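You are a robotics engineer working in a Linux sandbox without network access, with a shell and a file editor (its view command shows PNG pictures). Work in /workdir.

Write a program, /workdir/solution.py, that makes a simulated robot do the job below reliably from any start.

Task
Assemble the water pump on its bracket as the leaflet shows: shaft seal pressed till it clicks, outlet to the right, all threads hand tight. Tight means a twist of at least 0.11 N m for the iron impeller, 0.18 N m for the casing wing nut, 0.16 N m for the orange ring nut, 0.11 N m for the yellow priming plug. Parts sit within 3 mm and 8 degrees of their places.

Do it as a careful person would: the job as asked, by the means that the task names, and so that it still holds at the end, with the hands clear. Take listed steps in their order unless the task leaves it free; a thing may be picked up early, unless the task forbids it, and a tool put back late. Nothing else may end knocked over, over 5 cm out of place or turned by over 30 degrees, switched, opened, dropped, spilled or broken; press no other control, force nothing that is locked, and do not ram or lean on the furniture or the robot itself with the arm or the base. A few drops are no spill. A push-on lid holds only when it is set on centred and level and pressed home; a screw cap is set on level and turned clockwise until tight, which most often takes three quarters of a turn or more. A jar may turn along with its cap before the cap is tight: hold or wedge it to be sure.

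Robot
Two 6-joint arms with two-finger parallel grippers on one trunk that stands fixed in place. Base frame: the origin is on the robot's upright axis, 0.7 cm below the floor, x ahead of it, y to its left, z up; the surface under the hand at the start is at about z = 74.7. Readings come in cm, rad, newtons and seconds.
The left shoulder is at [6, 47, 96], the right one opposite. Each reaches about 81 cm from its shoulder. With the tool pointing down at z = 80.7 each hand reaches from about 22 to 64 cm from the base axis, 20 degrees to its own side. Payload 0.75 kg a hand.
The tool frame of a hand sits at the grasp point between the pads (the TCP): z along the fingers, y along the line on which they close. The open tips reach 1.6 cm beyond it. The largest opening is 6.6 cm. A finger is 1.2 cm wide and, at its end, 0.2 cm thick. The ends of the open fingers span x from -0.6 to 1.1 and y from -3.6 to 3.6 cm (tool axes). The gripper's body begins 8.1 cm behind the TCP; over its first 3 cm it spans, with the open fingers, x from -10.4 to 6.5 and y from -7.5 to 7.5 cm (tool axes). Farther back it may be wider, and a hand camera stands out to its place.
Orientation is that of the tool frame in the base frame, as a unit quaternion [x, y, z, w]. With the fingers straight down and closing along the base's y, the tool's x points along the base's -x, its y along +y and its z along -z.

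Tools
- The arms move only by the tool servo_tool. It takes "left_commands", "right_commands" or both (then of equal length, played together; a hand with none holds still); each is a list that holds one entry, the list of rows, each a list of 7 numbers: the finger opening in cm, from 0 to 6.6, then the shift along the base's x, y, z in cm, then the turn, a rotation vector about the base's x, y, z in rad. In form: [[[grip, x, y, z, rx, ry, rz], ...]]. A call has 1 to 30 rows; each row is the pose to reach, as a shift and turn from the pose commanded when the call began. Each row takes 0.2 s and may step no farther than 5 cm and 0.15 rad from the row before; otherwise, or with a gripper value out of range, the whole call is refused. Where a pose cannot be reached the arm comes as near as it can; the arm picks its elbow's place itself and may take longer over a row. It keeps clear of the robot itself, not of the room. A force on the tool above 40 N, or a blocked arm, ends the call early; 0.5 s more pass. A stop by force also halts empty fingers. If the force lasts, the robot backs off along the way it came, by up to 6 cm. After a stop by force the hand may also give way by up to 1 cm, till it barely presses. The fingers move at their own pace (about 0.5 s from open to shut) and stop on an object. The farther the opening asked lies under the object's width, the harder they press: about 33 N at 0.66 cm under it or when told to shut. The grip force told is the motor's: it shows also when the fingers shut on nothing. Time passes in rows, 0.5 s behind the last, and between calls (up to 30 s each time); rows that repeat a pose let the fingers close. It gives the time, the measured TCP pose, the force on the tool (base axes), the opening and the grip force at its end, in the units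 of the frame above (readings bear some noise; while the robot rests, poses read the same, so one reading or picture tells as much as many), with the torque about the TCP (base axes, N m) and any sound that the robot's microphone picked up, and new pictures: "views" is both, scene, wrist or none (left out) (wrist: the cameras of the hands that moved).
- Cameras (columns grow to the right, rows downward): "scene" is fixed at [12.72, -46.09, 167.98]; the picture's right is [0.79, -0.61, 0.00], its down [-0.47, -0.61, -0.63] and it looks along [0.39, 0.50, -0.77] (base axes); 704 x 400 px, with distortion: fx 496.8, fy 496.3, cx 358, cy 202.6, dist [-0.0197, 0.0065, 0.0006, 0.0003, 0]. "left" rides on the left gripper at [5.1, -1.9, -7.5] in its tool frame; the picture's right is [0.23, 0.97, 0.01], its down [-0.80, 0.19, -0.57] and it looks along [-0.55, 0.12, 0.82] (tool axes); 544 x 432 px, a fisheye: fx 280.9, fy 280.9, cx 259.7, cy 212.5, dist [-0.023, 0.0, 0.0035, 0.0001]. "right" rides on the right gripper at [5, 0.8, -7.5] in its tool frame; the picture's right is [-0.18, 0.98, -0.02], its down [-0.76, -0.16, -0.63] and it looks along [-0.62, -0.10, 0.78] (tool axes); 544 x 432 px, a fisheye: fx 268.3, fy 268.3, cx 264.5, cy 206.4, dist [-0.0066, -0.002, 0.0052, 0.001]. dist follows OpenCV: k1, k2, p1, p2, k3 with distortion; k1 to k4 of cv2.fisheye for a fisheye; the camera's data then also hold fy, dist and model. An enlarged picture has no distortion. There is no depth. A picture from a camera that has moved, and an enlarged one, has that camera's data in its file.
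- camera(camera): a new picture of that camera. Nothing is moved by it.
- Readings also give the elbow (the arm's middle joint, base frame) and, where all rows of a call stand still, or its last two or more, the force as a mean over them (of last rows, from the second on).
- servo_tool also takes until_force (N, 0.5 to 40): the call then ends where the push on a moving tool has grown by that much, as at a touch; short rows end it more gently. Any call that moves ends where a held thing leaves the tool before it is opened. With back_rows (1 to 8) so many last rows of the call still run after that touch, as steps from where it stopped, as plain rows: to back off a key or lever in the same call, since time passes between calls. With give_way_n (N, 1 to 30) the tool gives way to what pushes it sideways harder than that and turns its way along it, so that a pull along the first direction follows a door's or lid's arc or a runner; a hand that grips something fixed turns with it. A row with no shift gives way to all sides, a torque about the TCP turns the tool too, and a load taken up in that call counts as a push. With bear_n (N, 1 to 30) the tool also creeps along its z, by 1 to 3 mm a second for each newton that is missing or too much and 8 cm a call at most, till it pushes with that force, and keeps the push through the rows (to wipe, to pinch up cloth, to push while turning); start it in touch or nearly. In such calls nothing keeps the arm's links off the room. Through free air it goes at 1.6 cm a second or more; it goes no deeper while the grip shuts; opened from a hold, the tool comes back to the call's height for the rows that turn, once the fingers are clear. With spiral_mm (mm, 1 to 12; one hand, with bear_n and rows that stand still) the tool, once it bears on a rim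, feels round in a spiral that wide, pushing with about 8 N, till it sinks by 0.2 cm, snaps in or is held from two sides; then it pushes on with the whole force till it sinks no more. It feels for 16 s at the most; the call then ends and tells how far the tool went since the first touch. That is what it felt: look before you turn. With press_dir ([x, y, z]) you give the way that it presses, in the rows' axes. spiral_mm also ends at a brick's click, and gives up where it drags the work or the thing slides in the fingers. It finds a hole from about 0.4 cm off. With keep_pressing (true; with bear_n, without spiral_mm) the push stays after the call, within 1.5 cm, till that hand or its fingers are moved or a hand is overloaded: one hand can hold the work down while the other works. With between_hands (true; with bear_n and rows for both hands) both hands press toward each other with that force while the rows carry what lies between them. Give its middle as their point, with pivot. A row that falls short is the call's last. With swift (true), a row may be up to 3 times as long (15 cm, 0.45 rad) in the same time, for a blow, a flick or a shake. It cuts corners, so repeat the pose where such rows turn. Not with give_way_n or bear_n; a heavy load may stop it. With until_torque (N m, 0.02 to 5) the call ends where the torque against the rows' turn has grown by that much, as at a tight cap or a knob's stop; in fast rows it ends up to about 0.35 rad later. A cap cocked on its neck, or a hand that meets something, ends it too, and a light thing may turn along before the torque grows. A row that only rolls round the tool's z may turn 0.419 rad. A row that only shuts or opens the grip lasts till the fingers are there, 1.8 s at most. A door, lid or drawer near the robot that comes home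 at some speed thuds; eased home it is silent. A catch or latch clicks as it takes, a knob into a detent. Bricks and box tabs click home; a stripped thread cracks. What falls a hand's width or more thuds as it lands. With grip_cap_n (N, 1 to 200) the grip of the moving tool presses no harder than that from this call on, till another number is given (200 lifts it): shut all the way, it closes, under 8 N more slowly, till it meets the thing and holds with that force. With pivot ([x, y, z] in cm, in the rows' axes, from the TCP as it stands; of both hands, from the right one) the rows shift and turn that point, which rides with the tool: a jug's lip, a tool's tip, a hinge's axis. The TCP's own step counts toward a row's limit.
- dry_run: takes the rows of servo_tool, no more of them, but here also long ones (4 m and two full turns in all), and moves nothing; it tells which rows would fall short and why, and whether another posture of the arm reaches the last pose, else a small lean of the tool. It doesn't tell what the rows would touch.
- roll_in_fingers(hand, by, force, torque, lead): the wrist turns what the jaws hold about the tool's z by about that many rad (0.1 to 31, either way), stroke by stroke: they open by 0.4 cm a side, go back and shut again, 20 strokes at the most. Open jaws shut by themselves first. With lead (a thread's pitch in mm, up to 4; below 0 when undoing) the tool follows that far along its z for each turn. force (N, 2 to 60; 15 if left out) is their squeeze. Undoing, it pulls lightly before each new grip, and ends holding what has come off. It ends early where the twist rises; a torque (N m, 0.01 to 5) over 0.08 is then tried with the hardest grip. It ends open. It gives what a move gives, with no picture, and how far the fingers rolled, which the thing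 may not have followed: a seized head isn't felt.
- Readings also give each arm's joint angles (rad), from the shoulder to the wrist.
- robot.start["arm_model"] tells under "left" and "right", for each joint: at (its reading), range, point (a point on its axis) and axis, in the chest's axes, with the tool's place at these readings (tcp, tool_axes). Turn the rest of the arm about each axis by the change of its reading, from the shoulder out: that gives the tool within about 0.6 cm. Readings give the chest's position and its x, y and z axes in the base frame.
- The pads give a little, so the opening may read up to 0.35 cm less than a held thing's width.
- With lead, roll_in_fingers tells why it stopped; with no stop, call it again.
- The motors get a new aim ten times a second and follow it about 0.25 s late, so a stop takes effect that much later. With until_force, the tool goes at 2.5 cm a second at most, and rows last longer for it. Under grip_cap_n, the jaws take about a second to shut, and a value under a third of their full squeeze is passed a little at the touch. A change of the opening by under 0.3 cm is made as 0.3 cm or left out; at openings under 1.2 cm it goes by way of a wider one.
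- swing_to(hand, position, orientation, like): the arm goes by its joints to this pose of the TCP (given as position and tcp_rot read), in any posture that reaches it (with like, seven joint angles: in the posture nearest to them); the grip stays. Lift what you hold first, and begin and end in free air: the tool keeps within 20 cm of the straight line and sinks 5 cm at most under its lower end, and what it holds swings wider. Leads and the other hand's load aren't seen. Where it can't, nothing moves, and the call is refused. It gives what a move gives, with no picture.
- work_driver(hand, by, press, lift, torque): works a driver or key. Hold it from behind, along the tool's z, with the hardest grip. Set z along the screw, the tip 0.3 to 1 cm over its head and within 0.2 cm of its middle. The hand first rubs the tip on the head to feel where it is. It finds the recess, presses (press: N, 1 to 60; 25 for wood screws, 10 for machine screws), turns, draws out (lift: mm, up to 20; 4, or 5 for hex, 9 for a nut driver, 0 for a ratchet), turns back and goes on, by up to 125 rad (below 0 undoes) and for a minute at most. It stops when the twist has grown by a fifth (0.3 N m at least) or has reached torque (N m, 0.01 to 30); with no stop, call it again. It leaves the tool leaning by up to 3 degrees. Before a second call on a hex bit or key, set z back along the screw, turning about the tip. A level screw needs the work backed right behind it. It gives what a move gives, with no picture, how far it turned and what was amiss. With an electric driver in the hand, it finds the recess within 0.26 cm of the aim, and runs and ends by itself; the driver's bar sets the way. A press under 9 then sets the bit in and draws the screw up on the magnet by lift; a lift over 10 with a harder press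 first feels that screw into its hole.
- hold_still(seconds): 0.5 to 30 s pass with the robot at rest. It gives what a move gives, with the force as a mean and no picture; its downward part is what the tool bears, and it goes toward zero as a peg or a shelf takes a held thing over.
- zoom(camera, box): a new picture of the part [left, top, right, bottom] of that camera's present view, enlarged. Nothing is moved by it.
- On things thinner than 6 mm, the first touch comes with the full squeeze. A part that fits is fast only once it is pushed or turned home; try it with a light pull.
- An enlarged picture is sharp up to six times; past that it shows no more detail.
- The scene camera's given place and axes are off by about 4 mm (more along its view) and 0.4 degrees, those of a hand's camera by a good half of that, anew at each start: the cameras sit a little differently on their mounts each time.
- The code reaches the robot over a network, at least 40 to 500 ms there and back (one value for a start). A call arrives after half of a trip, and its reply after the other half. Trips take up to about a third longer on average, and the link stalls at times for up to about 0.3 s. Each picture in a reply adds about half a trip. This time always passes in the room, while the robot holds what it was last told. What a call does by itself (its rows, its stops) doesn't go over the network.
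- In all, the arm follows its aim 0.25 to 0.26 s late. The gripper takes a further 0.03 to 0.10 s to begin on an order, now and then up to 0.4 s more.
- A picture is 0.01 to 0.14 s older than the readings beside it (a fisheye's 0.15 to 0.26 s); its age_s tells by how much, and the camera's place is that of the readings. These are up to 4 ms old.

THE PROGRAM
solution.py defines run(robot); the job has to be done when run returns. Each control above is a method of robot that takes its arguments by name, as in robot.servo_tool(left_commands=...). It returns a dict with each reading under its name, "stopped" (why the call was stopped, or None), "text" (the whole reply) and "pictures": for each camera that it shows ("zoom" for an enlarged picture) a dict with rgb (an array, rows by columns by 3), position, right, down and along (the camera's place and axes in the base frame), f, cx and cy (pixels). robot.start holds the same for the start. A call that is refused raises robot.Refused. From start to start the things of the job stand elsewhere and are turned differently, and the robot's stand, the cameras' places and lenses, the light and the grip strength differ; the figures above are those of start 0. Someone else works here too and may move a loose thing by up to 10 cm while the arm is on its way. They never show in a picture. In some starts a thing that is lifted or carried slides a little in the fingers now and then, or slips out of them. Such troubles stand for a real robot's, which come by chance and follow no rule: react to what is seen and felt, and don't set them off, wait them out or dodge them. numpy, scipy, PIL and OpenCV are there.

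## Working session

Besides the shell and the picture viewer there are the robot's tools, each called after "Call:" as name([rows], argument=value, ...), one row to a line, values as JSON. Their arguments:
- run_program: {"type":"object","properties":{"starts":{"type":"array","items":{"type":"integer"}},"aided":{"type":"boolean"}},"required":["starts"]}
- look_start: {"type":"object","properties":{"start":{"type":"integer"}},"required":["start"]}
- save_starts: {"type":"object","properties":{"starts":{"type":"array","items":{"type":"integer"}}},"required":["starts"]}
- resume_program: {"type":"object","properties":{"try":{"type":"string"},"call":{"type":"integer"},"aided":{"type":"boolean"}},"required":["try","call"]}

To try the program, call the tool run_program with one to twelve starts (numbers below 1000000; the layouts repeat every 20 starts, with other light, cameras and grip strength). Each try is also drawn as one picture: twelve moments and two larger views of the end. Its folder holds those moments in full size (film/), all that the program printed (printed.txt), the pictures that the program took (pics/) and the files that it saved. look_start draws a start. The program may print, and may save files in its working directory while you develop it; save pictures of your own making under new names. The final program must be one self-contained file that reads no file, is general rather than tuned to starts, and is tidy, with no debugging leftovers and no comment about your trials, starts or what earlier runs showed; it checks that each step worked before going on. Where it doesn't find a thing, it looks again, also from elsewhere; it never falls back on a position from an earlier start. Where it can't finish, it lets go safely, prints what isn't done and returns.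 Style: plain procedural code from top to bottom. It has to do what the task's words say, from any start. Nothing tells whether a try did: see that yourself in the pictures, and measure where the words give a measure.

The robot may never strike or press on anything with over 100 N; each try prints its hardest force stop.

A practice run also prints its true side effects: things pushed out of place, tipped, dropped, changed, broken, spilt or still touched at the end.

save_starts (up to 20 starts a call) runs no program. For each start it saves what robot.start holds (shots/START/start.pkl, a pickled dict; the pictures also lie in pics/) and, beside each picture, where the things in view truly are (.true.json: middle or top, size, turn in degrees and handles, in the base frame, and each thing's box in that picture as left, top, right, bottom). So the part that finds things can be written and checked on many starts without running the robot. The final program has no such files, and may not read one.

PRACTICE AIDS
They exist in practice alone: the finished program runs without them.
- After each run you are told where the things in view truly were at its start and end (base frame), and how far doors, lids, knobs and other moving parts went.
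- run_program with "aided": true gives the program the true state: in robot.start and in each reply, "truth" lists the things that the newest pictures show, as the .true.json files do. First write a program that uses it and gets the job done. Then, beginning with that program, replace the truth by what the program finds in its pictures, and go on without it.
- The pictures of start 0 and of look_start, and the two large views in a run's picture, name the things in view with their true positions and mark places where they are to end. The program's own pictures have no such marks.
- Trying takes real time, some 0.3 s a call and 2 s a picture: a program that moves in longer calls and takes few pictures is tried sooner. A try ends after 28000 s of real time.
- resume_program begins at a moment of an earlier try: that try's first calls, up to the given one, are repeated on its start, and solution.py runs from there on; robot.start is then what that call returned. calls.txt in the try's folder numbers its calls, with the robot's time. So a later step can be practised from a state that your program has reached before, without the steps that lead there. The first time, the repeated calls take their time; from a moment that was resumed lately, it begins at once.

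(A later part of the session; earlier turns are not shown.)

```bash
cd /workdir/dev; cat src/10_geometry.py src/14_solids.py src/15_shapes.py
```

```text
"""Assemble the water pump on its bracket with two arms and their hand cameras.

Lengths are in cm, angles in rad, and a pose is a 4 x 4 matrix in the base frame.
"""
from collections import namedtuple
from functools import cache, lru_cache, reduce
from operator import itemgetter

import cv2
import numpy as np
from numpy.linalg import inv, norm
from scipy import ndimage, sparse
from scipy.sparse.csgraph import connected_components
from scipy.spatial import ConvexHull, KDTree
from scipy.spatial.transform import Rotation

cv2.setNumThreads(1)

HANDS = ("left", "right")
OTHER = {"left": "right", "right": "left"}
UP = np.array([0.0, 0.0, 1.0])

LINK = {}    # the robot, its latest readings and the sounds that it has heard
ARM = {}     # per hand: calibration, commanded pose and grip
ROOM = {"size": 1.0}    # size of the kit, bench height, obstacles
PAST = {"grips": [], "mistakes": [], "places": {}}    # grips tried, things mistaken for parts, where lost parts last were
BODY = {}    # per thing: its kind, its pose, the hand that holds it and whether it is mounted


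class Setback(Exception):
    """A step has not worked out."""


# ---------------------------------------------------------------- geometry

def frame(turn=(0, 0, 0), shift=(0, 0, 0)):
    """Pose(s) from rotation vector(s) and shift(s)."""
    turn, shift = np.broadcast_arrays(np.asarray(turn, float), np.asarray(shift, float))
    pose = np.zeros(turn.shape[:-1] + (4, 4))
    matrix = Rotation.from_rotvec(turn.reshape(-1, 3).copy()).as_matrix()
    pose[..., :3, :3] = matrix.reshape(turn.shape + (3,))
    pose[..., :3, 3] = shift
    pose[..., 3, 3] = 1
    return pose


def spin(axis, angle):
    """Pose(s) turned about the x (0), y (1) or z (2) axis."""
    angle = np.asarray(angle, float)
    i, j = (axis + 1) % 3, (axis + 2) % 3
    pose = np.zeros(angle.shape + (4, 4)) + np.eye(4)
    pose[..., i, i] = pose[..., j, j] = np.cos(angle)
    pose[..., j, i] = np.sin(angle)
    pose[..., i, j] = -np.sin(angle)
    return pose


def shifted(pose, shift):
    return frame(shift=shift) @ pose


def turned(pose, point, angle):
    """The pose turned about the upright line through the point."""
    return frame(np.multiply.outer(angle, UP), point) @ frame(shift=-point) @ pose


def nudged(pose, twist):
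    """The pose turned about its own origin by twist[:3] and shifted by twist[3:]."""
    twist = np.asarray(twist, float)
    result = frame(twist[..., :3]) @ pose
    result[..., :3, 3] = pose[..., :3, 3] + twist[..., 3:]
    return result


def twist_between(start, end):
    """The twist that nudges start into end."""
    turn = end[..., :3, :3] @ np.swapaxes(start[..., :3, :3], -1, -2)
    return np.concatenate([Rotation.from_matrix(turn).as_rotvec(), end[..., :3, 3] - start[..., :3, 3]], -1)


def carry_points(pose, points):
    return np.asarray(points, float) @ np.swapaxes(pose[..., :3, :3], -1, -2) + (
        pose[:3, 3] if pose.ndim == 2 else pose[..., None, :3, 3])


def unit(vectors):
    return vectors / (norm(vectors, axis=-1, keepdims=True) + 1e-12)


def wrapped(angle, period=2 * np.pi):
    return (angle + period / 2) % period - period / 2


def yaw_of(pose):
    return np.arctan2(pose[..., 1, 0], pose[..., 0, 0])


def tilt_of(pose):
    return np.arccos(np.clip(pose[..., 2, 2], -1, 1))


def combinations(*values):
    """Every combination of the values, as one flat array for each."""
    return [grid.ravel() for grid in np.meshgrid(*values, indexing="ij")]


# ---------------------------------------------------------------- arms

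UPPER_ARM, FOREARM, TOOL_LENGTH, ELBOW_CRANK = 30.585, 30.0, 19.98, 0.196
FULL_OPEN = 6.6
PLATFORM = np.array([19.5, 85.0])    # x of the front and z of the top of what the arms stand on


def forward(hand, joints):
    """Tool pose(s) for six joint angles, counted alike for both arms."""
    waist, shoulder, elbow, twist, pitch, roll = np.moveaxis(np.asarray(joints, float), -1, 0)
    return (frame(shift=ARM[hand]["shoulder"]) @ spin(2, waist) @ spin(1, shoulder + ELBOW_CRANK)
            @ frame(shift=UP * UPPER_ARM) @ spin(1, elbow - ELBOW_CRANK) @ frame(shift=UP * FOREARM)
            @ spin(2, twist) @ spin(1, pitch) @ spin(2, roll) @ frame(shift=UP * TOOL_LENGTH))


def wrist_offset(hand, tool):
    return tool[..., :3, 3] - TOOL_LENGTH * tool[..., :3, 2] - ARM[hand]["shoulder"]


def inverse(hand, tool):
    """Joint angles for tool pose(s); where a pose is too far the arm is stretched, but never straight."""
    wrist = wrist_offset(hand, tool)
    cosine = (np.sum(wrist ** 2, -1) - UPPER_ARM ** 2 - FOREARM ** 2) / (2 * UPPER_ARM * FOREARM)
    bend = np.arccos(np.clip(cosine, -1, 0.962))
    waist = np.arctan2(wrist[..., 1], wrist[..., 0])
    lift = (np.arctan2(norm(wrist[..., :2], axis=-1), wrist[..., 2])
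            - np.arctan2(FOREARM * np.sin(bend), UPPER_ARM + FOREARM * np.cos(bend)))
    rest = spin(1, -lift - bend) @ spin(2, -waist) @ tool
    return np.stack([waist, lift - ELBOW_CRANK, bend + ELBOW_CRANK,
                     np.arctan2(rest[..., 1, 2], rest[..., 0, 2]), tilt_of(rest),
                     np.arctan2(rest[..., 2, 1], -rest[..., 2, 0])], -1)


def heading(hand, point):
    """Direction from the shoulder to the point(s), seen from above."""
    offset = np.asarray(point)[..., :2] - ARM[hand]["shoulder"][:2]
    return np.arctan2(offset[..., 1], offset[..., 0])


def leaning(point, direction, lean, roll=0.0):
    """Tool pose(s) at the point with the fingers leaning from straight down toward the direction."""
    return frame(shift=point) @ spin(2, direction) @ spin(1, np.pi - np.asarray(lean)) @ spin(2, roll)


def command(name, **arguments):
    reply = getattr(LINK["robot"], name)(**arguments)
    if "left_position" in reply:
        LINK["readings"] = reply
    LINK["heard"] += str(reply.get("heard") or "")
    return reply


def read_pose(hand):
    """The tool pose as the motors tell it."""
    readings = LINK["readings"]
    return frame(Rotation.from_quat(readings[hand + "_tcp_rot"]).as_rotvec(), readings[hand + "_position"])


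def gap_of(hand):
    return LINK["readings"][hand + "_finger_gap"]


def shut_on_nothing(hand):
    return gap_of(hand) < 0.06


def with_offsets(hand, pose, offsets):
    joints = inverse(hand, pose)
    return forward(hand, joints + offsets) @ inv(forward(hand, joints)) @ pose


def tool_pose(hand):
    """Where the tool truly is."""
    return ARM[hand]["base"] @ with_offsets(hand, read_pose(hand), ARM[hand]["offsets"])


def as_read(hand, pose):
    """What the motors read when the tool truly is at the pose(s)."""
    return with_offsets(hand, inv(ARM[hand]["base"]) @ pose, -ARM[hand]["offsets"])


def begin(robot):
    start = robot.start
    LINK.update(robot=robot, readings=start, heard="")
    for hand in HANDS:
        lens = {key: value for key, value in start["pictures"][hand].items() if key != "rgb"}
        ARM[hand] = dict(shoulder=np.add(start["chest position"], start["arm_model"][hand]["point"][1]),
                         offsets=np.zeros(6), base=np.eye(4), slack=np.zeros(6), grip=FULL_OPEN, lens=lens,
                         size=start["pictures"][hand]["rgb"].shape[1::-1],
                         mount=inv(read_pose(hand)) @ given_pose(lens), cast=0)
        ARM[hand]["aim"] = forward(hand, joints_now(hand) - sag_of(joints_now(hand)))


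# ---------------------------------------------------------------- cameras

def given_pose(picture):
    axes = np.column_stack([picture["right"], picture["down"], picture["along"]])
    return frame(Rotation.from_matrix(axes).as_rotvec(), picture["position"])


def fisheye_gain(view, angle):
    return 1 + sum(k * angle ** (2 * n + 2) for n, k in enumerate(view["dist"]))


def project(view, points):
    """Pixels of base-frame points in a hand picture or an enlarged one."""
    local = carry_points(inv(view["pose"]), points)
    if view.get("model") == "fisheye":
        radius = norm(local[..., :2], axis=-1, keepdims=True) + 1e-9
        angle = np.arctan2(radius, local[..., 2:])
        flat = local[..., :2] / radius * angle * fisheye_gain(view, np.minimum(angle, 1.3))
    else:
        flat = local[..., :2] / np.maximum(local[..., 2:], 1e-3)
    return flat * [view["f"], view.get("fy", view["f"])] + [view["cx"], view["cy"]]


def lens_rays(view, pixels):
    """Unit rays through the pixels, in the camera's own axes."""
    flat = (np.asarray(pixels, float) - [view["cx"], view["cy"]]) / [view["f"], view.get("fy", view["f"])]
    radius = norm(flat, axis=-1, keepdims=True) + 1e-9
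    angle = np.arctan(radius)
    if view.get("model") == "fisheye":
        for _ in range(6):
            angle = radius / fisheye_gain(view, angle)
    return np.concatenate([flat / radius * np.sin(angle), np.cos(angle)], -1)


def camera_now(hand):
    return dict(ARM[hand]["lens"], pose=tool_pose(hand) @ ARM[hand]["mount"])


def as_view(camera, picture):
    """A picture with its camera's true pose and the state of both grippers."""
    view = dict(picture, camera=camera, grippers={hand: (tool_pose(hand), gap_of(hand)) for hand in HANDS})
    if camera in HANDS:
        view.update(pose=camera_now(camera)["pose"], read=read_pose(camera))
    else:
        view.update(pose=given_pose(picture))
    return view


def snapshot(hand):
    return as_view(hand, command("camera", camera=hand)["pictures"][hand])


def close_up(hand, points, margin=0.5):
    """An enlarged picture that holds the points and a margin around them."""
    spots = np.reshape(points, (-1, 1, 3)) + margin * np.vstack([np.eye(3), -np.eye(3)])
    size = np.array(ARM[hand]["size"])
    pixels = np.clip(project(camera_now(hand), spots.reshape(-1, 3)), 0, size)
    half = np.clip(np.ptp(pixels, axis=0).max() / 2, 40, size.min() / 2)
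    middle = np.clip((pixels.min(0) + pixels.max(0)) / 2, half, size - half)
    box = [int(value) for value in np.r_[middle - half, middle + half]]
    return as_view(hand, command("zoom", camera=hand, box=box)["pictures"]["zoom"])


# ---------------------------------------------------------------- solids

def lathe(outline, at=(0, 0, 0), turn=(0, 0, 0)):
    """A solid of revolution; the outline runs anticlockwise as radius, height, radius, height ..."""
    return dict(outline=np.reshape(outline, (-1, 2)).astype(float), half=0, pose=frame(turn, at))


def prism(outline, half, at=(0, 0, 0), turn=(0, 0, 0)):
    """An outline in x and z, drawn out by half to either side along y."""
    return dict(lathe(outline, at, turn), half=half)


def loft(*sections):
    """The convex solid through rectangles given as z, least x, greatest x, least y, greatest y."""
    corners = np.array([[(x0, y0, z), (x1, y0, z), (x1, y1, z), (x0, y1, z)] for z, x0, x1, y0, y1 in sections], float)
    return dict(corners=corners, pose=np.eye(4))


def around(angles, *pieces):
    return [dict(piece, pose=spin(2, angle) @ piece["pose"]) for angle in angles for piece in pieces]


def piece_distance(piece, points):
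    local = carry_points(inv(piece["pose"]), points).astype(np.float32)
    if "corners" in piece:
        planes = ConvexHull(piece["corners"].reshape(-1, 3)).equations.astype(np.float32)
        return reduce(np.maximum, (local @ plane[:3] + plane[3] for plane in planes))
    x, z = local[:, 0] if piece["half"] else np.hypot(local[:, 0], local[:, 1]), local[:, 2]
    nearest, inside = np.full(len(x), 1e4, np.float32), np.zeros(len(x), bool)
    for (x0, z0), (x1, z1) in zip(piece["outline"].tolist(), np.roll(piece["outline"], -1, 0).tolist()):
        dx, dz, u, v = x1 - x0, z1 - z0, x - x0, z - z0
        inside ^= ((z0 > z) != (z1 > z)) & ((v * dx - u * dz) * dz > 0)
        if piece["half"] or x0 or x1:
            share = np.clip((u * dx + v * dz) / (dx * dx + dz * dz), 0, 1)
            nearest = np.minimum(nearest, (u - share * dx) ** 2 + (v - share * dz) ** 2)
    distance = np.where(inside, -np.sqrt(nearest), np.sqrt(nearest))
    return np.maximum(distance, abs(local[:, 1]) - piece["half"]) if piece["half"] else distance


def piece_edges(piece, eye):
    """Middles and spans of short bits of the piece's creases, and of its contour as seen from the eye."""
    curves = np.zeros((2, 0, 3))
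    if "corners" in piece:
        corners = piece["corners"]
        ends = np.vstack([corners[:1], corners[:-1]]), np.vstack([np.roll(corners[:1], 1, 1), corners[1:]])
    else:
        corner, following = piece["outline"], np.roll(piece["outline"], -1, 0)
        normal = unit((following - corner)[:, ::-1] * [1, -1])
        sharp = corner[np.sum(normal * np.roll(normal, 1, 0), 1) < 0.9]
        if piece["half"]:
            ends = [np.vstack([np.insert(points, 1, side * piece["half"], 1) for points, side in run])
                    for run in ([(corner, 1), (corner, -1), (sharp, 1)], [(following, 1), (following, -1), (sharp, -1)])]
        else:
            def revolved(points, angles):
                return np.stack(np.broadcast_arrays(points[:, :1] * np.cos(angles), points[:, :1] * np.sin(angles),
                                                    points[:, 1:]), -1).reshape(-1, 3)

            x, y, z = carry_points(inv(piece["pose"]), eye)
            convex = normal[:, 0] > 0.1
            cosine = np.sum(normal * (corner - [0, z]), 1)[convex] / (normal[convex, 0] * np.hypot(x, y) + 1e-9)
            angles = np.arctan2(y, x) + np.arccos(np.clip(cosine, -1, 1))[:, None] * [1, -1]
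            last = np.where(abs(cosine[:, None]) < 1, following[convex], corner[convex])
            ends = revolved(corner[convex], angles), revolved(last, angles)
            angles = np.arange(120) * np.pi / 60
            curves = revolved(sharp, angles), revolved(sharp * [np.pi / 60, 0], angles + np.pi / 2)
    start, span = ends[0].reshape(-1, 1, 3), (ends[1] - ends[0]).reshape(-1, 1, 3) / 24
    points = np.vstack([curves[0], (start + span * np.arange(0.5, 24)[:, None]).reshape(-1, 3)])
    return carry_points(piece["pose"], points), np.vstack([curves[1], np.repeat(span[:, 0], 24, 0)]) @ piece["pose"][:3, :3].T


@cache
def solid(kind):
    """The kind's signed distance on a grid, its bounds, and points on its skin."""
    points = np.vstack([piece_edges(piece, 30 * UP)[0] for piece in SHAPES[kind]])
    low, high = points.min(0), points.max(0)
    cell = (np.prod(high - low + 0.5) / 1.5e5) ** (1 / 3)
    axes = [np.arange(a - 3 * cell, b + 4 * cell, cell) for a, b in zip(low, high)]
    nodes = np.column_stack(combinations(*axes))
    grid = reduce(np.minimum, (piece_distance(piece, nodes) for piece in SHAPES[kind]))
    skin = nodes[abs(grid) < cell / 2]
    skin = skin[np.argsort(-norm(skin - (low + high) / 2, axis=1))]
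    skin = skin[np.unique(np.round(skin / max(0.25, 3 * cell)), axis=0, return_index=True)[1]]
    return dict(grid=grid.reshape([len(axis) for axis in axes]), origin=low - 3 * cell, cell=cell, low=low, high=high, skin=skin)


def size_of(kind):
    return 1.0 if kind in ("finger", "gripper") else ROOM["size"]


def distance_to(kind, pose, points):
    """Signed distance of the points from a solid at the pose(s)."""
    shape, size = solid(kind), size_of(kind)
    index = (carry_points(inv(pose), points) / size - shape["origin"]) / shape["cell"]
    inner = np.clip(index, 0, np.array(shape["grid"].shape) - 1)
    near = ndimage.map_coordinates(shape["grid"], inner.reshape(-1, 3).T, order=1).reshape(inner.shape[:-1])
    return size * np.copysign(np.hypot(near, norm(index - inner, axis=-1) * shape["cell"]), near)


def skin_of(kind, pose):
    return carry_points(pose, solid(kind)["skin"] * size_of(kind))


def gripper_solids(tool, gap):
    tip, finger = tool @ frame(shift=TIP), frame(shift=[0, gap / 2, 0])
    return [("finger", tip @ finger), ("finger", tip @ np.diag([1.0, -1, 1, 1]) @ finger), ("gripper", tool)]


def in_sight(points, eye, solids):
    """Which of the points no solid hides from the eye."""
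    seen = np.ones(len(points), bool)
    rays, far = unit(eye - points), norm(eye - points, axis=1) - 2.5
    for kind, pose in solids:
        shape = solid(kind)
        offset = carry_points(pose, (shape["low"] + shape["high"]) / 2) - points
        ahead = np.sum(offset * rays, 1)
        chord = np.sqrt(np.maximum(norm(shape["high"] - shape["low"]) ** 2 / 3.6 - np.sum(offset ** 2, 1) + ahead ** 2, 0))
        along, end = np.maximum(ahead - chord, shape["cell"]), np.minimum(ahead + chord, far)
        for _ in range(30):
            live = np.flatnonzero(seen & (along < end))
            if not len(live):
                break
            distance = distance_to(kind, pose, points[live] + along[live, None] * rays[live])
            seen[live] = distance > -0.2 * shape["cell"]
            along[live] += np.maximum(distance, 0.7 * shape["cell"] + 0.03 * along[live])
    return seen


def standing(without=None):
    """The known solids that no hand holds."""
    return [(body["kind"], body["pose"]) for name, body in BODY.items() if name != without and not body["hand"]]


def assembly(without=None):
    return [(body["kind"], body["pose"]) for name, body in BODY.items() if name != without and body["mounted"]]


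def load_of(hand):
    return next((body for body in BODY.values() if body["hand"] == hand), None)


# ---------------------------------------------------------------- the gripper and the kit

ORDER = ["seal", "shim", "impeller", "gasket", "diffuser", "neck ring", "casing", "wing nut 1", "wing nut 2", "wing nut 3",
         "washer", "plug", "valve", "hose tail", "ring nut"]
STUD_ANGLES = np.radians([90, -30, -150])
STUD_CIRCLE = 5.8
STUD_ENDS = np.vstack(carry_points(spin(2, STUD_ANGLES), [[STUD_CIRCLE, 0, height] for height in (5.75, 5, 4.2)]))
PORT = np.array([0, -6.35, 4.28])
QUARTER = np.pi / 2
DROOP = 2.2    # how far the gasket hangs down when it is held by its wall
WINGED = ("wing nut", "plug")
TIP = np.array([0.35, 0.05, 1.5])    # middle of the fingers' ends in the tool frame


def ring(inner, outer, height, bevel):
    return lathe([inner + bevel, 0, outer - bevel, 0, outer, bevel, outer, height - bevel,
                  outer - bevel, height, inner + bevel, height, inner, height - bevel, inner, bevel])


SHAPES = {
    "finger": [loft((0, -0.505, 0.505, -0.01, 0.15), (-4.6, -2.105, 1.405, 0.45, 2.2)),
               loft((-4.6, -2.1, 1.4, 0.45, 2.2), (-6.5, -3, 2.5, 0.8, 2.6), (-9, -2.5, 1.7, 1.0, 2.7))],
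    "gripper": [loft((-7.3, -2.3, 1.9, -7.6, 7.6), (-10.2, -4.1, 1.9, -7.6, 7.6)),
                loft((-10, -4, 2.2, -2.8, 2.8), (-21, -3.5, 3, -3.2, 3.2)),
                loft((-9.4, -11, -9.5, -2.8, 2.8), (-12, -11.8, -3, -2.8, 2.8), (-14, -8.5, -3, -2.8, 2.8)),
                loft((-7, 4.8, 6.4, -3, 3), (-9.4, 1.5, 6.4, -3, 3))],
    "bracket": [lathe([0, -2.75, 4, -2.75, 4, -0.77, 5.5, -0.77, 5.5, 0, 4.5, 0, 4.5, 0.3, 4.4, 0.4, 4.3, 0.4, 4.2, 0.3,
                       4.2, 0, 0.59, 0, 0.59, 2.35, 0.46, 2.5, 0, 2.5]),
                *around(STUD_ANGLES, lathe([0, -0.77, 0.88, -0.77, 0.88, -0.01, 0.29, -0.01, 0.29, 5.8, 0.175, 6, 0, 6],
                                           (STUD_CIRCLE, 0, 0))),
                prism([-7.25, -3.3, 7.25, -3.3, 7.25, -2.75, -7.25, -2.75], 7.25)],
    "seal": [lathe([0.62, 0, 1.25, 0, 1.25, 0.32, 1.12, 0.32, 1.12, 0.87, 1.22, 0.87, 1.22, 1.16, 0.62, 1.16])],
    "shim": [ring(0.615, 1.115, 0.2, 0.042)],
    "impeller": [lathe([0.62, 0, 3.35, 0, 3.35, 0.3, 0.96, 0.3, 0.96, 2.43, 0.81, 2.58, 0, 2.58, 0, 1.4, 0.62, 1.4])],
    "gasket": [ring(4.55, 5.22, 0.28, 0.05)],
    "diffuser": [lathe([3.7, 0, 4.14, 0, 4.14, 3, 3.94, 3.2, 1.52, 3.2, 1.52, 4.87, 1.42, 4.97, 1.19, 4.97, 1.19, 2.9,
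                        3.7, 2.9])],
    "neck ring": [ring(1.6, 2.24, 0.64, 0.06)],
    "casing": [lathe([4.55, 0, 5.2, 0, 5.2, 0.43, 4.92, 0.7, 4.92, 3.64, 4.53, 4.13, 2, 4.13, 2, 6.6, 1.92, 6.73,
                      1.58, 6.73, 1.58, 3.75, 4.55, 3.6]),
               *around(STUD_ANGLES, lathe([0.33, 0, 0.765, 0, 0.765, 4.3, 0.48, 4.3, 0.33, 4.15], (STUD_CIRCLE, 0, 0))),
               lathe([0.8, 4.6, 1.24, 4.6, 1.24, 9.04, 0.8, 9.04], (0, 0, 1.79), (QUARTER, 0, 0)),
               lathe([0.685, -1.6, 1.107, -2, 1.107, 0, 0.685, 0], PORT)],
    "wing nut": [lathe([0.315, 0, 0.67, 0, 0.562, 0.865, 0.315, 0.865]),
                 *around([0, np.pi], prism([0.45, 0.16, 0.67, 0.16, 1.42, 0.78, 1.435, 1.28, 1.325, 1.5, 0.71, 1.5,
                                            0.45, 0.865], 0.124))],
    "washer": [ring(0.68, 1.1, 0.25, 0.045)],
    "plug": [lathe([0, 0, 0.535, 0, 0.655, 0.12, 0.655, 1.08, 1.125, 1.08, 1.125, 1.48, 0, 1.48]),
             prism([-1.09, 1.48, 1.09, 1.48, 1.09, 2.85, -1.09, 2.85], 0.25)],
    "valve": [lathe([0, 0, 1.35, 0, 1.5, 0.15, 1.5, 0.72, 1.98, 0.72, 1.98, 1.02, 0.79, 1.02, 0.79, 2.12, 0.645, 2.27,
                     0, 2.27])],
    "hose tail": [lathe([0.85, 0, 1.97, 0, 1.97, 0.355, 1.2, 0.355, 1.2, 4.2, 1.055, 4.38, 0.85, 4.38])],
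    "ring nut": [lathe([2.05, 0, 2.58, 0, 2.58, 1.92, 2.39, 2.1, 1.27, 2.1, 1.27, 1.72, 2.05, 1.72])],
}
```

```bash
cd /workdir/dev; cat src/20_motion.py
```

```text
# ---------------------------------------------------------------- motion

def joints_now(hand):
    return inverse(hand, read_pose(hand))


def joints_for(hand, pose):
    return inverse(hand, as_read(hand, pose))


def lag_of(joints):
    """How far friction keeps each moving joint behind its aim."""
    return np.array([0.0015, 0.75 * abs(sag_of(joints)[1]), 0.003, 0, 0, 0])


def sag_of(joints):
    """How far the arm's weight draws each joint past its aim."""
    upper, lower = np.sin(joints[1] + ELBOW_CRANK), np.sin(joints[1] + joints[2])
    return np.array([0, 0.0165 * upper + 0.0095 * lower + 0.0008, 0.004 * lower, 0, 0, 0])


def play(hand, aims, grip=None, **options):
    """Command a run of aims, one a row, and a finger opening. Returns why the arm stopped short, if it did."""
    arm, aims = ARM[hand], np.reshape(aims, (-1, 4, 4))
    arm["grip"] = arm["grip"] if grip is None else float(np.clip(grip, 0, FULL_OPEN))
    for first in range(0, len(aims), 30):
        twists = twist_between(arm["aim"], aims[first:first + 30])
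        rows = np.c_[np.full(len(twists), arm["grip"]), twists[:, 3:], twists[:, :3]].round(6).tolist()
        reply = command("servo_tool", **{hand + "_commands": [rows]}, **options)
        if reply["stopped"] or tail(reply): say('!!', tail(reply))
        if reply["stopped"] or "out of reach" in reply["text"]:
            arm.update(aim=read_pose(hand), slack=lag_of(joints_now(hand)))
            return reply["stopped"] or "out of reach"
        arm["aim"] = nudged(arm["aim"], twists[-1])
    return ""


def paced(poses, pace):
    """Thin a dense run of poses out to rows of at most that many cm, easing in and out."""
    steps = twist_between(poses[:-1], poses[1:])
    cost = np.maximum(norm(steps[:, :3], axis=1) / min(0.13, 0.12 * pace), norm(steps[:, 3:], axis=1) / max(pace, 1.0))
    along = np.r_[0, np.cumsum(cost)]
    ease = min(0.4, along[-1] / 3)
    marks = np.linspace(ease, along[-1] - ease, int(np.ceil(along[-1] - 2 * ease)) + 1)
    return poses[np.r_[np.searchsorted(along, marks) if along[-1] > 0.5 else [], len(poses) - 1].astype(int)]


def follow(hand, stations, grip=None, pace=3.5, trust=0.8, **options):
    """Move the joints through the stations in spite of friction and sag; shift the believed aim by a share of what was missed."""
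    arm, aims = ARM[hand], []
    stations = np.vstack([inverse(hand, arm["aim"]) - arm["slack"] + sag_of(joints_now(hand)), stations])
    path = np.vstack([np.linspace(a, b, 2 + int(abs(b - a).max() / 0.0012)) for a, b in zip(stations, stations[1:])])
    for joints, step in zip(path, np.diff(path, axis=0, prepend=path[:1])):
        arm["slack"] = np.clip(arm["slack"] + 10 * step, -lag_of(joints), lag_of(joints))
        aims.append(joints + arm["slack"] - sag_of(joints))
    stopped = play(hand, paced(forward(hand, aims), pace), grip, **options)
    if not stopped:
        arm["aim"] = nudged(arm["aim"], trust * twist_between(forward(hand, path[-1]), read_pose(hand)))
    return stopped


def reckon_aim(hand):
    """Bring the believed aim nearer to the one that would hold the arm where it now is."""
    arm, joints = ARM[hand], joints_now(hand)
    arm["aim"] = nudged(arm["aim"], 0.6 * twist_between(arm["aim"], forward(hand, joints + arm["slack"] - sag_of(joints))))


def swing(hand, goal, grip=None, pace=3.5):
    """Go to a true pose by the joints."""
    return follow(hand, joints_for(hand, goal), grip, pace)


def trim(hand, goal, grip=None):
    """One short step that brings the finger tips to their place in the goal, sparing joints that would have to turn back."""
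    arm, joints, tip = ARM[hand], joints_now(hand), frame(shift=TIP)
    weight = np.repeat([50.0, 300.0], 3)
    slopes = twist_between(forward(hand, joints) @ tip, forward(hand, joints + 1e-4 * np.eye(6)) @ tip) * weight / 1e-4
    miss = twist_between(tool_pose(hand) @ tip, goal @ tip) * weight
    effort = np.array([60.0, 40, 40, 20, 20, 10])
    for _ in range(2):
        step = np.linalg.solve(slopes @ slopes.T + np.diag(effort ** 2), slopes @ miss)
        effort[step * arm["slack"] < 0] *= np.array([3, 20, 2, 1, 1, 1])[step * arm["slack"] < 0]
    step *= min(1, 0.03 / (abs(step).max() + 1e-9))
    slack = np.clip(arm["slack"] + np.array([1, 10, 1, 0, 0, 0]) * step * (abs(step) > 0.0005), -lag_of(joints), lag_of(joints))
    aim = inverse(hand, arm["aim"]) + step + slack - arm["slack"]
    arm["slack"] = slack
    return play(hand, forward(hand, aim), grip)


def tip_miss(hand, goal):
    return carry_points(goal, TIP) - carry_points(tool_pose(hand), TIP)


def bearing(hand, force=0.0):
    """Whether the motors tell of an upward push on the tool that is more than friction and that force."""
    return LINK["readings"][hand + "_contact_force"][2] > 7.5 + force


def settle(hand, goal, tolerance=0.05, tries=6):
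    for _ in range(tries):
        if norm(tip_miss(hand, goal) * [1, 1, 0.4]) < tolerance or bearing(hand, 9):
            break
        trim(hand, goal)


def sink(hand, goal, step=0.15, steer=1.0, patience=0.1):
    """Go down to the goal in short steps, slower while off centre, or until the tool bears on something. Returns the height left."""
    refused = 0.0
    for _ in range(70):
        miss = tip_miss(hand, goal)
        if miss[2] > -0.04 or refused > (patience if bearing(hand) else 2.0):
            break
        down = min(-miss[2], np.clip(1.7 * step - 1.2 * steer * norm(miss[:2]), step / 4, step))
        if trim(hand, shifted(goal, miss * [steer - 1, steer - 1, -1] - down * UP)):
            break
        refused = max(0.0, refused + 0.8 * down - (tip_miss(hand, goal)[2] - miss[2]))
    return -tip_miss(hand, goal)[2]


# ---------------------------------------------------------------- keeping clear

def strain(hand, tools):
    """How awkward the tool pose(s) are for the arm; infinite where it cannot get there."""
    _, shoulder, elbow, twist, pitch, roll = np.moveaxis(inverse(hand, tools) - ARM[hand]["offsets"], -1, 0)
    values = np.stack([norm(wrist_offset(hand, tools), axis=-1), shoulder, elbow, abs(twist), pitch, pitch, abs(roll)], -1)
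    easy, utmost = np.array([[55.5, 1.0, 2.5, 1.4, 0.65, 1.7, 2.2], [59.55, 1.21, 2.9, 2.6, 0.1, 2.1, 2.85]])
    shares = np.maximum((values - easy) / (utmost - easy), 0)
    return np.where(shares.max(-1) < 1, shares ** 2 @ [2.3, 3, 2, 2, 3.8, 2, 2] + 0.03 * abs(roll), np.inf)


@cache
def feelers(kind):
    """Points on a finger or on the gripper's body, densest at the finger's end."""
    points = np.vstack([piece_edges(SHAPES[kind][0], UP)[0], solid(kind)["skin"]])
    spacing = 0.3 * 2.0 ** np.digitize(-points[:, 2:], [1.2, 4.7]) if kind == "finger" else np.full((len(points), 1), 1.8)
    return points[np.unique(np.c_[np.round(points / spacing), spacing], axis=0, return_index=True)[1]]


def gripper_points(gaps):
    fingers = [finger for gap in np.ravel(gaps) for finger in gripper_solids(np.eye(4), gap)[:2]]
    return np.vstack([*(carry_points(pose, feelers(kind)) for kind, pose in fingers), feelers("gripper")])


def room_at(points, without=None, most=3.0):
    """Distance of each point from the nearest thing or the robot's own platform, the bench aside."""
    room = np.minimum(ROOM["obstacles"].query(points, distance_upper_bound=most)[0],
                      np.max(points[..., ::2] - PLATFORM, axis=-1).clip(max=most))
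    for kind, pose in standing(without):
        near = norm(points - middle_of(kind, pose), axis=-1) < 0.6 * norm(solid(kind)["high"] - solid(kind)["low"]) + most
        if near.any():
            room[near] = np.minimum(room[near], distance_to(kind, pose, points[near]))
    return room


def crowding(tools, gaps, without=None, margin=0.3, load=None):
    """For each tool pose, 0 where the gripper has all the room it wants at the opening(s) and 1 where it touches something."""
    if len(tools) > 200:
        return np.concatenate([crowding(some, gaps, without, margin, load) for some in np.array_split(tools, 8)])
    own = gripper_points(gaps)
    if load:
        own = np.vstack([own, skin_of(load["kind"], load["held"])[::3]])
    points = carry_points(tools, own)
    studs = carry_points(inv(tools) @ BODY["bracket"]["pose"], STUD_ENDS * ROOM["size"])
    rooms = [(own, np.minimum(room_at(points, without), points[..., 2] - ROOM["bench"] + 0.3)),
             *((studs, distance_to(*piece, studs) - 0.25) for piece in gripper_solids(np.eye(4), np.max(gaps)))]
    return np.max([np.max(1 - room / np.minimum(margin + 0.12 * norm(spots - TIP, axis=-1), 2.5), axis=-1, initial=0.0)
                   for spots, room in rooms], axis=0)


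def price_of(crowded):
    return 2 * crowded ** 2 + 60 * max(crowded - 0.8, 0)


def cheapest(costs, surcharge, patience=150):
    """Index and total of the cheapest choice, reckoning the surcharge only for those that may still win."""
    best = None, np.inf
    for flat in np.argsort(costs, axis=None)[:patience]:
        index = np.unravel_index(flat, costs.shape)
        if costs[index] >= best[1] - 0.1:
            break
        best = min(best, (index, costs[index] + surcharge(*index)), key=itemgetter(1))
    return best


def raised(hand, tool, height):
    """The tool pose lifted by that much, and drawn in as far as the arm needs."""
    wrist = wrist_offset(hand, tool) + height * UP
    return shifted(tool, height * UP - unit(wrist * [1, 1, 0]) * max(0, norm(wrist) - 59.6))


def rise(hand, height, grip=None, pace=1.0):
    return follow(hand, [joints_for(hand, raised(hand, tool_pose(hand), share * height)) for share in (0.3, 0.6, 1)], grip, pace)


def travel(hand, goal, grip=None):
    """Go up, over and down to the goal, as low as the things on the way allow."""
    park(OTHER[hand])
    if folded(hand):
        park(hand)
    start, load, best = tool_pose(hand), load_of(hand), (np.inf, None)
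    hanging = -UP * DROOP * bool(load and load["kind"] == "gasket")
    for height in (0, 5, 9, 13, 17, 22, 28):
        lifts = [max(ROOM["bench"] + height - pose[2, 3], least) for pose, least in ((start, 0), (goal, 1))]
        stations = joints_for(hand, np.array([start, raised(hand, start, lifts[0] / 2), raised(hand, start, lifts[0]),
                                              raised(hand, goal, lifts[1]), raised(hand, goal, lifts[1] / 2), goal]))
        way = shifted(paced(forward(hand, np.linspace(stations[2], stations[3], 200) + ARM[hand]["offsets"]), 2.0), hanging)
        best = min(best, (crowding(way, max(gap_of(hand), grip or 0), margin=2.5, load=load).max(), stations), key=itemgetter(0))
        if best[0] < 0.2 or norm(twist_between(start, goal) * [10, 10, 6, 1, 1, 0]) < 1.5:
            break
    stopped = follow(hand, best[1][1:], grip, 2.5 if load else 3.5)
    if "left the tool" in stopped and not shut_on_nothing(hand):    # a soft part that is held lightly can seem lost
        travel(hand, goal, grip)
    elif stopped:
        raise Setback(f"the {hand} arm has not got to its goal: {stopped}")


def folded(hand):
    """Whether the elbow or the wrist has bent over to the wrong side."""
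    angles = LINK["readings"][hand + "_joint angles"]
    return angles[3] < ELBOW_CRANK + 0.05 or angles[5] < 0


def park(hand):
    """Take the hand up and out of the way, and right the arm if it has folded over."""
    goal, start = leaning(ARM[hand]["shoulder"] + [24, 0, 6], 0.0, 0.1), LINK["robot"].start
    if norm(tool_pose(hand)[:3, 3] - goal[:3, 3]) > 8:
        lifted = raised(hand, tool_pose(hand), max(0, goal[2, 3] - 6 - tool_pose(hand)[2, 3]))
        follow(hand, joints_for(hand, np.array([lifted, goal])))
    if folded(hand):
        command("swing_to", hand=hand, position=goal[:3, 3].tolist(), orientation=list(start[hand + "_tcp_rot"]),
                like=[0, *start[hand + "_joint angles"][1:6], 0])
        ARM[hand].update(aim=read_pose(hand), slack=np.zeros(6))


def viewpoint(point, distance, hands=HANDS, wish=None):
    """A hand and its pose for a free look at the point, from about the direction that is wished for."""
    direction, lean = combinations(np.arange(0, 2 * np.pi, np.pi / 12), np.arange(-0.45, 0.8, 0.15))
    ray = unit(np.array([-0.3, 0, 1]))
    tools = np.array([leaning(point, direction, lean) @ frame(shift=-ARM[hand]["mount"][:3, 3] - distance * ray) for hand in hands])
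    sides = -tools[0, :, :3, :3] @ ray
    costs = np.array([strain(hand, own) + 0.01 * norm(tool_pose(hand)[:3, 3] - point) for hand, own in zip(hands, tools)])
    costs += 4 * abs(sides[:, 2] - 0.85) if wish is None else 6 * norm(sides - unit(wish), axis=1)
    screens = [(kind, pose) for kind, pose in standing() if norm(middle_of(kind, pose)[:2] - point[:2]) > 2]

    def surcharge(side, number):
        line = point + np.outer(np.arange(2, distance, 0.7), sides[number])
        hidden = np.sum(ROOM["obstacles"].query(line)[0] < 1.2) + 4 * (not in_sight(point[None], line[-1], screens)[0])
        return min(hidden, 4) + price_of(crowding(tools[side, number], FULL_OPEN, margin=2.5))

    index, cost = cheapest(costs, surcharge)
    if cost > 20:
        raise Setback("no hand can look there")
    return hands[index[0]], tools[index]


def look_at(point, radius, hands=HANDS, wish=None):
    """Take a hand's camera to where it sees that far round the point. Returns the hand."""
    hand, tool = viewpoint(point, 15 + radius, hands, wish)
    travel(hand, tool, FULL_OPEN)
    command("hold_still", seconds=0.5)
    return hand
```

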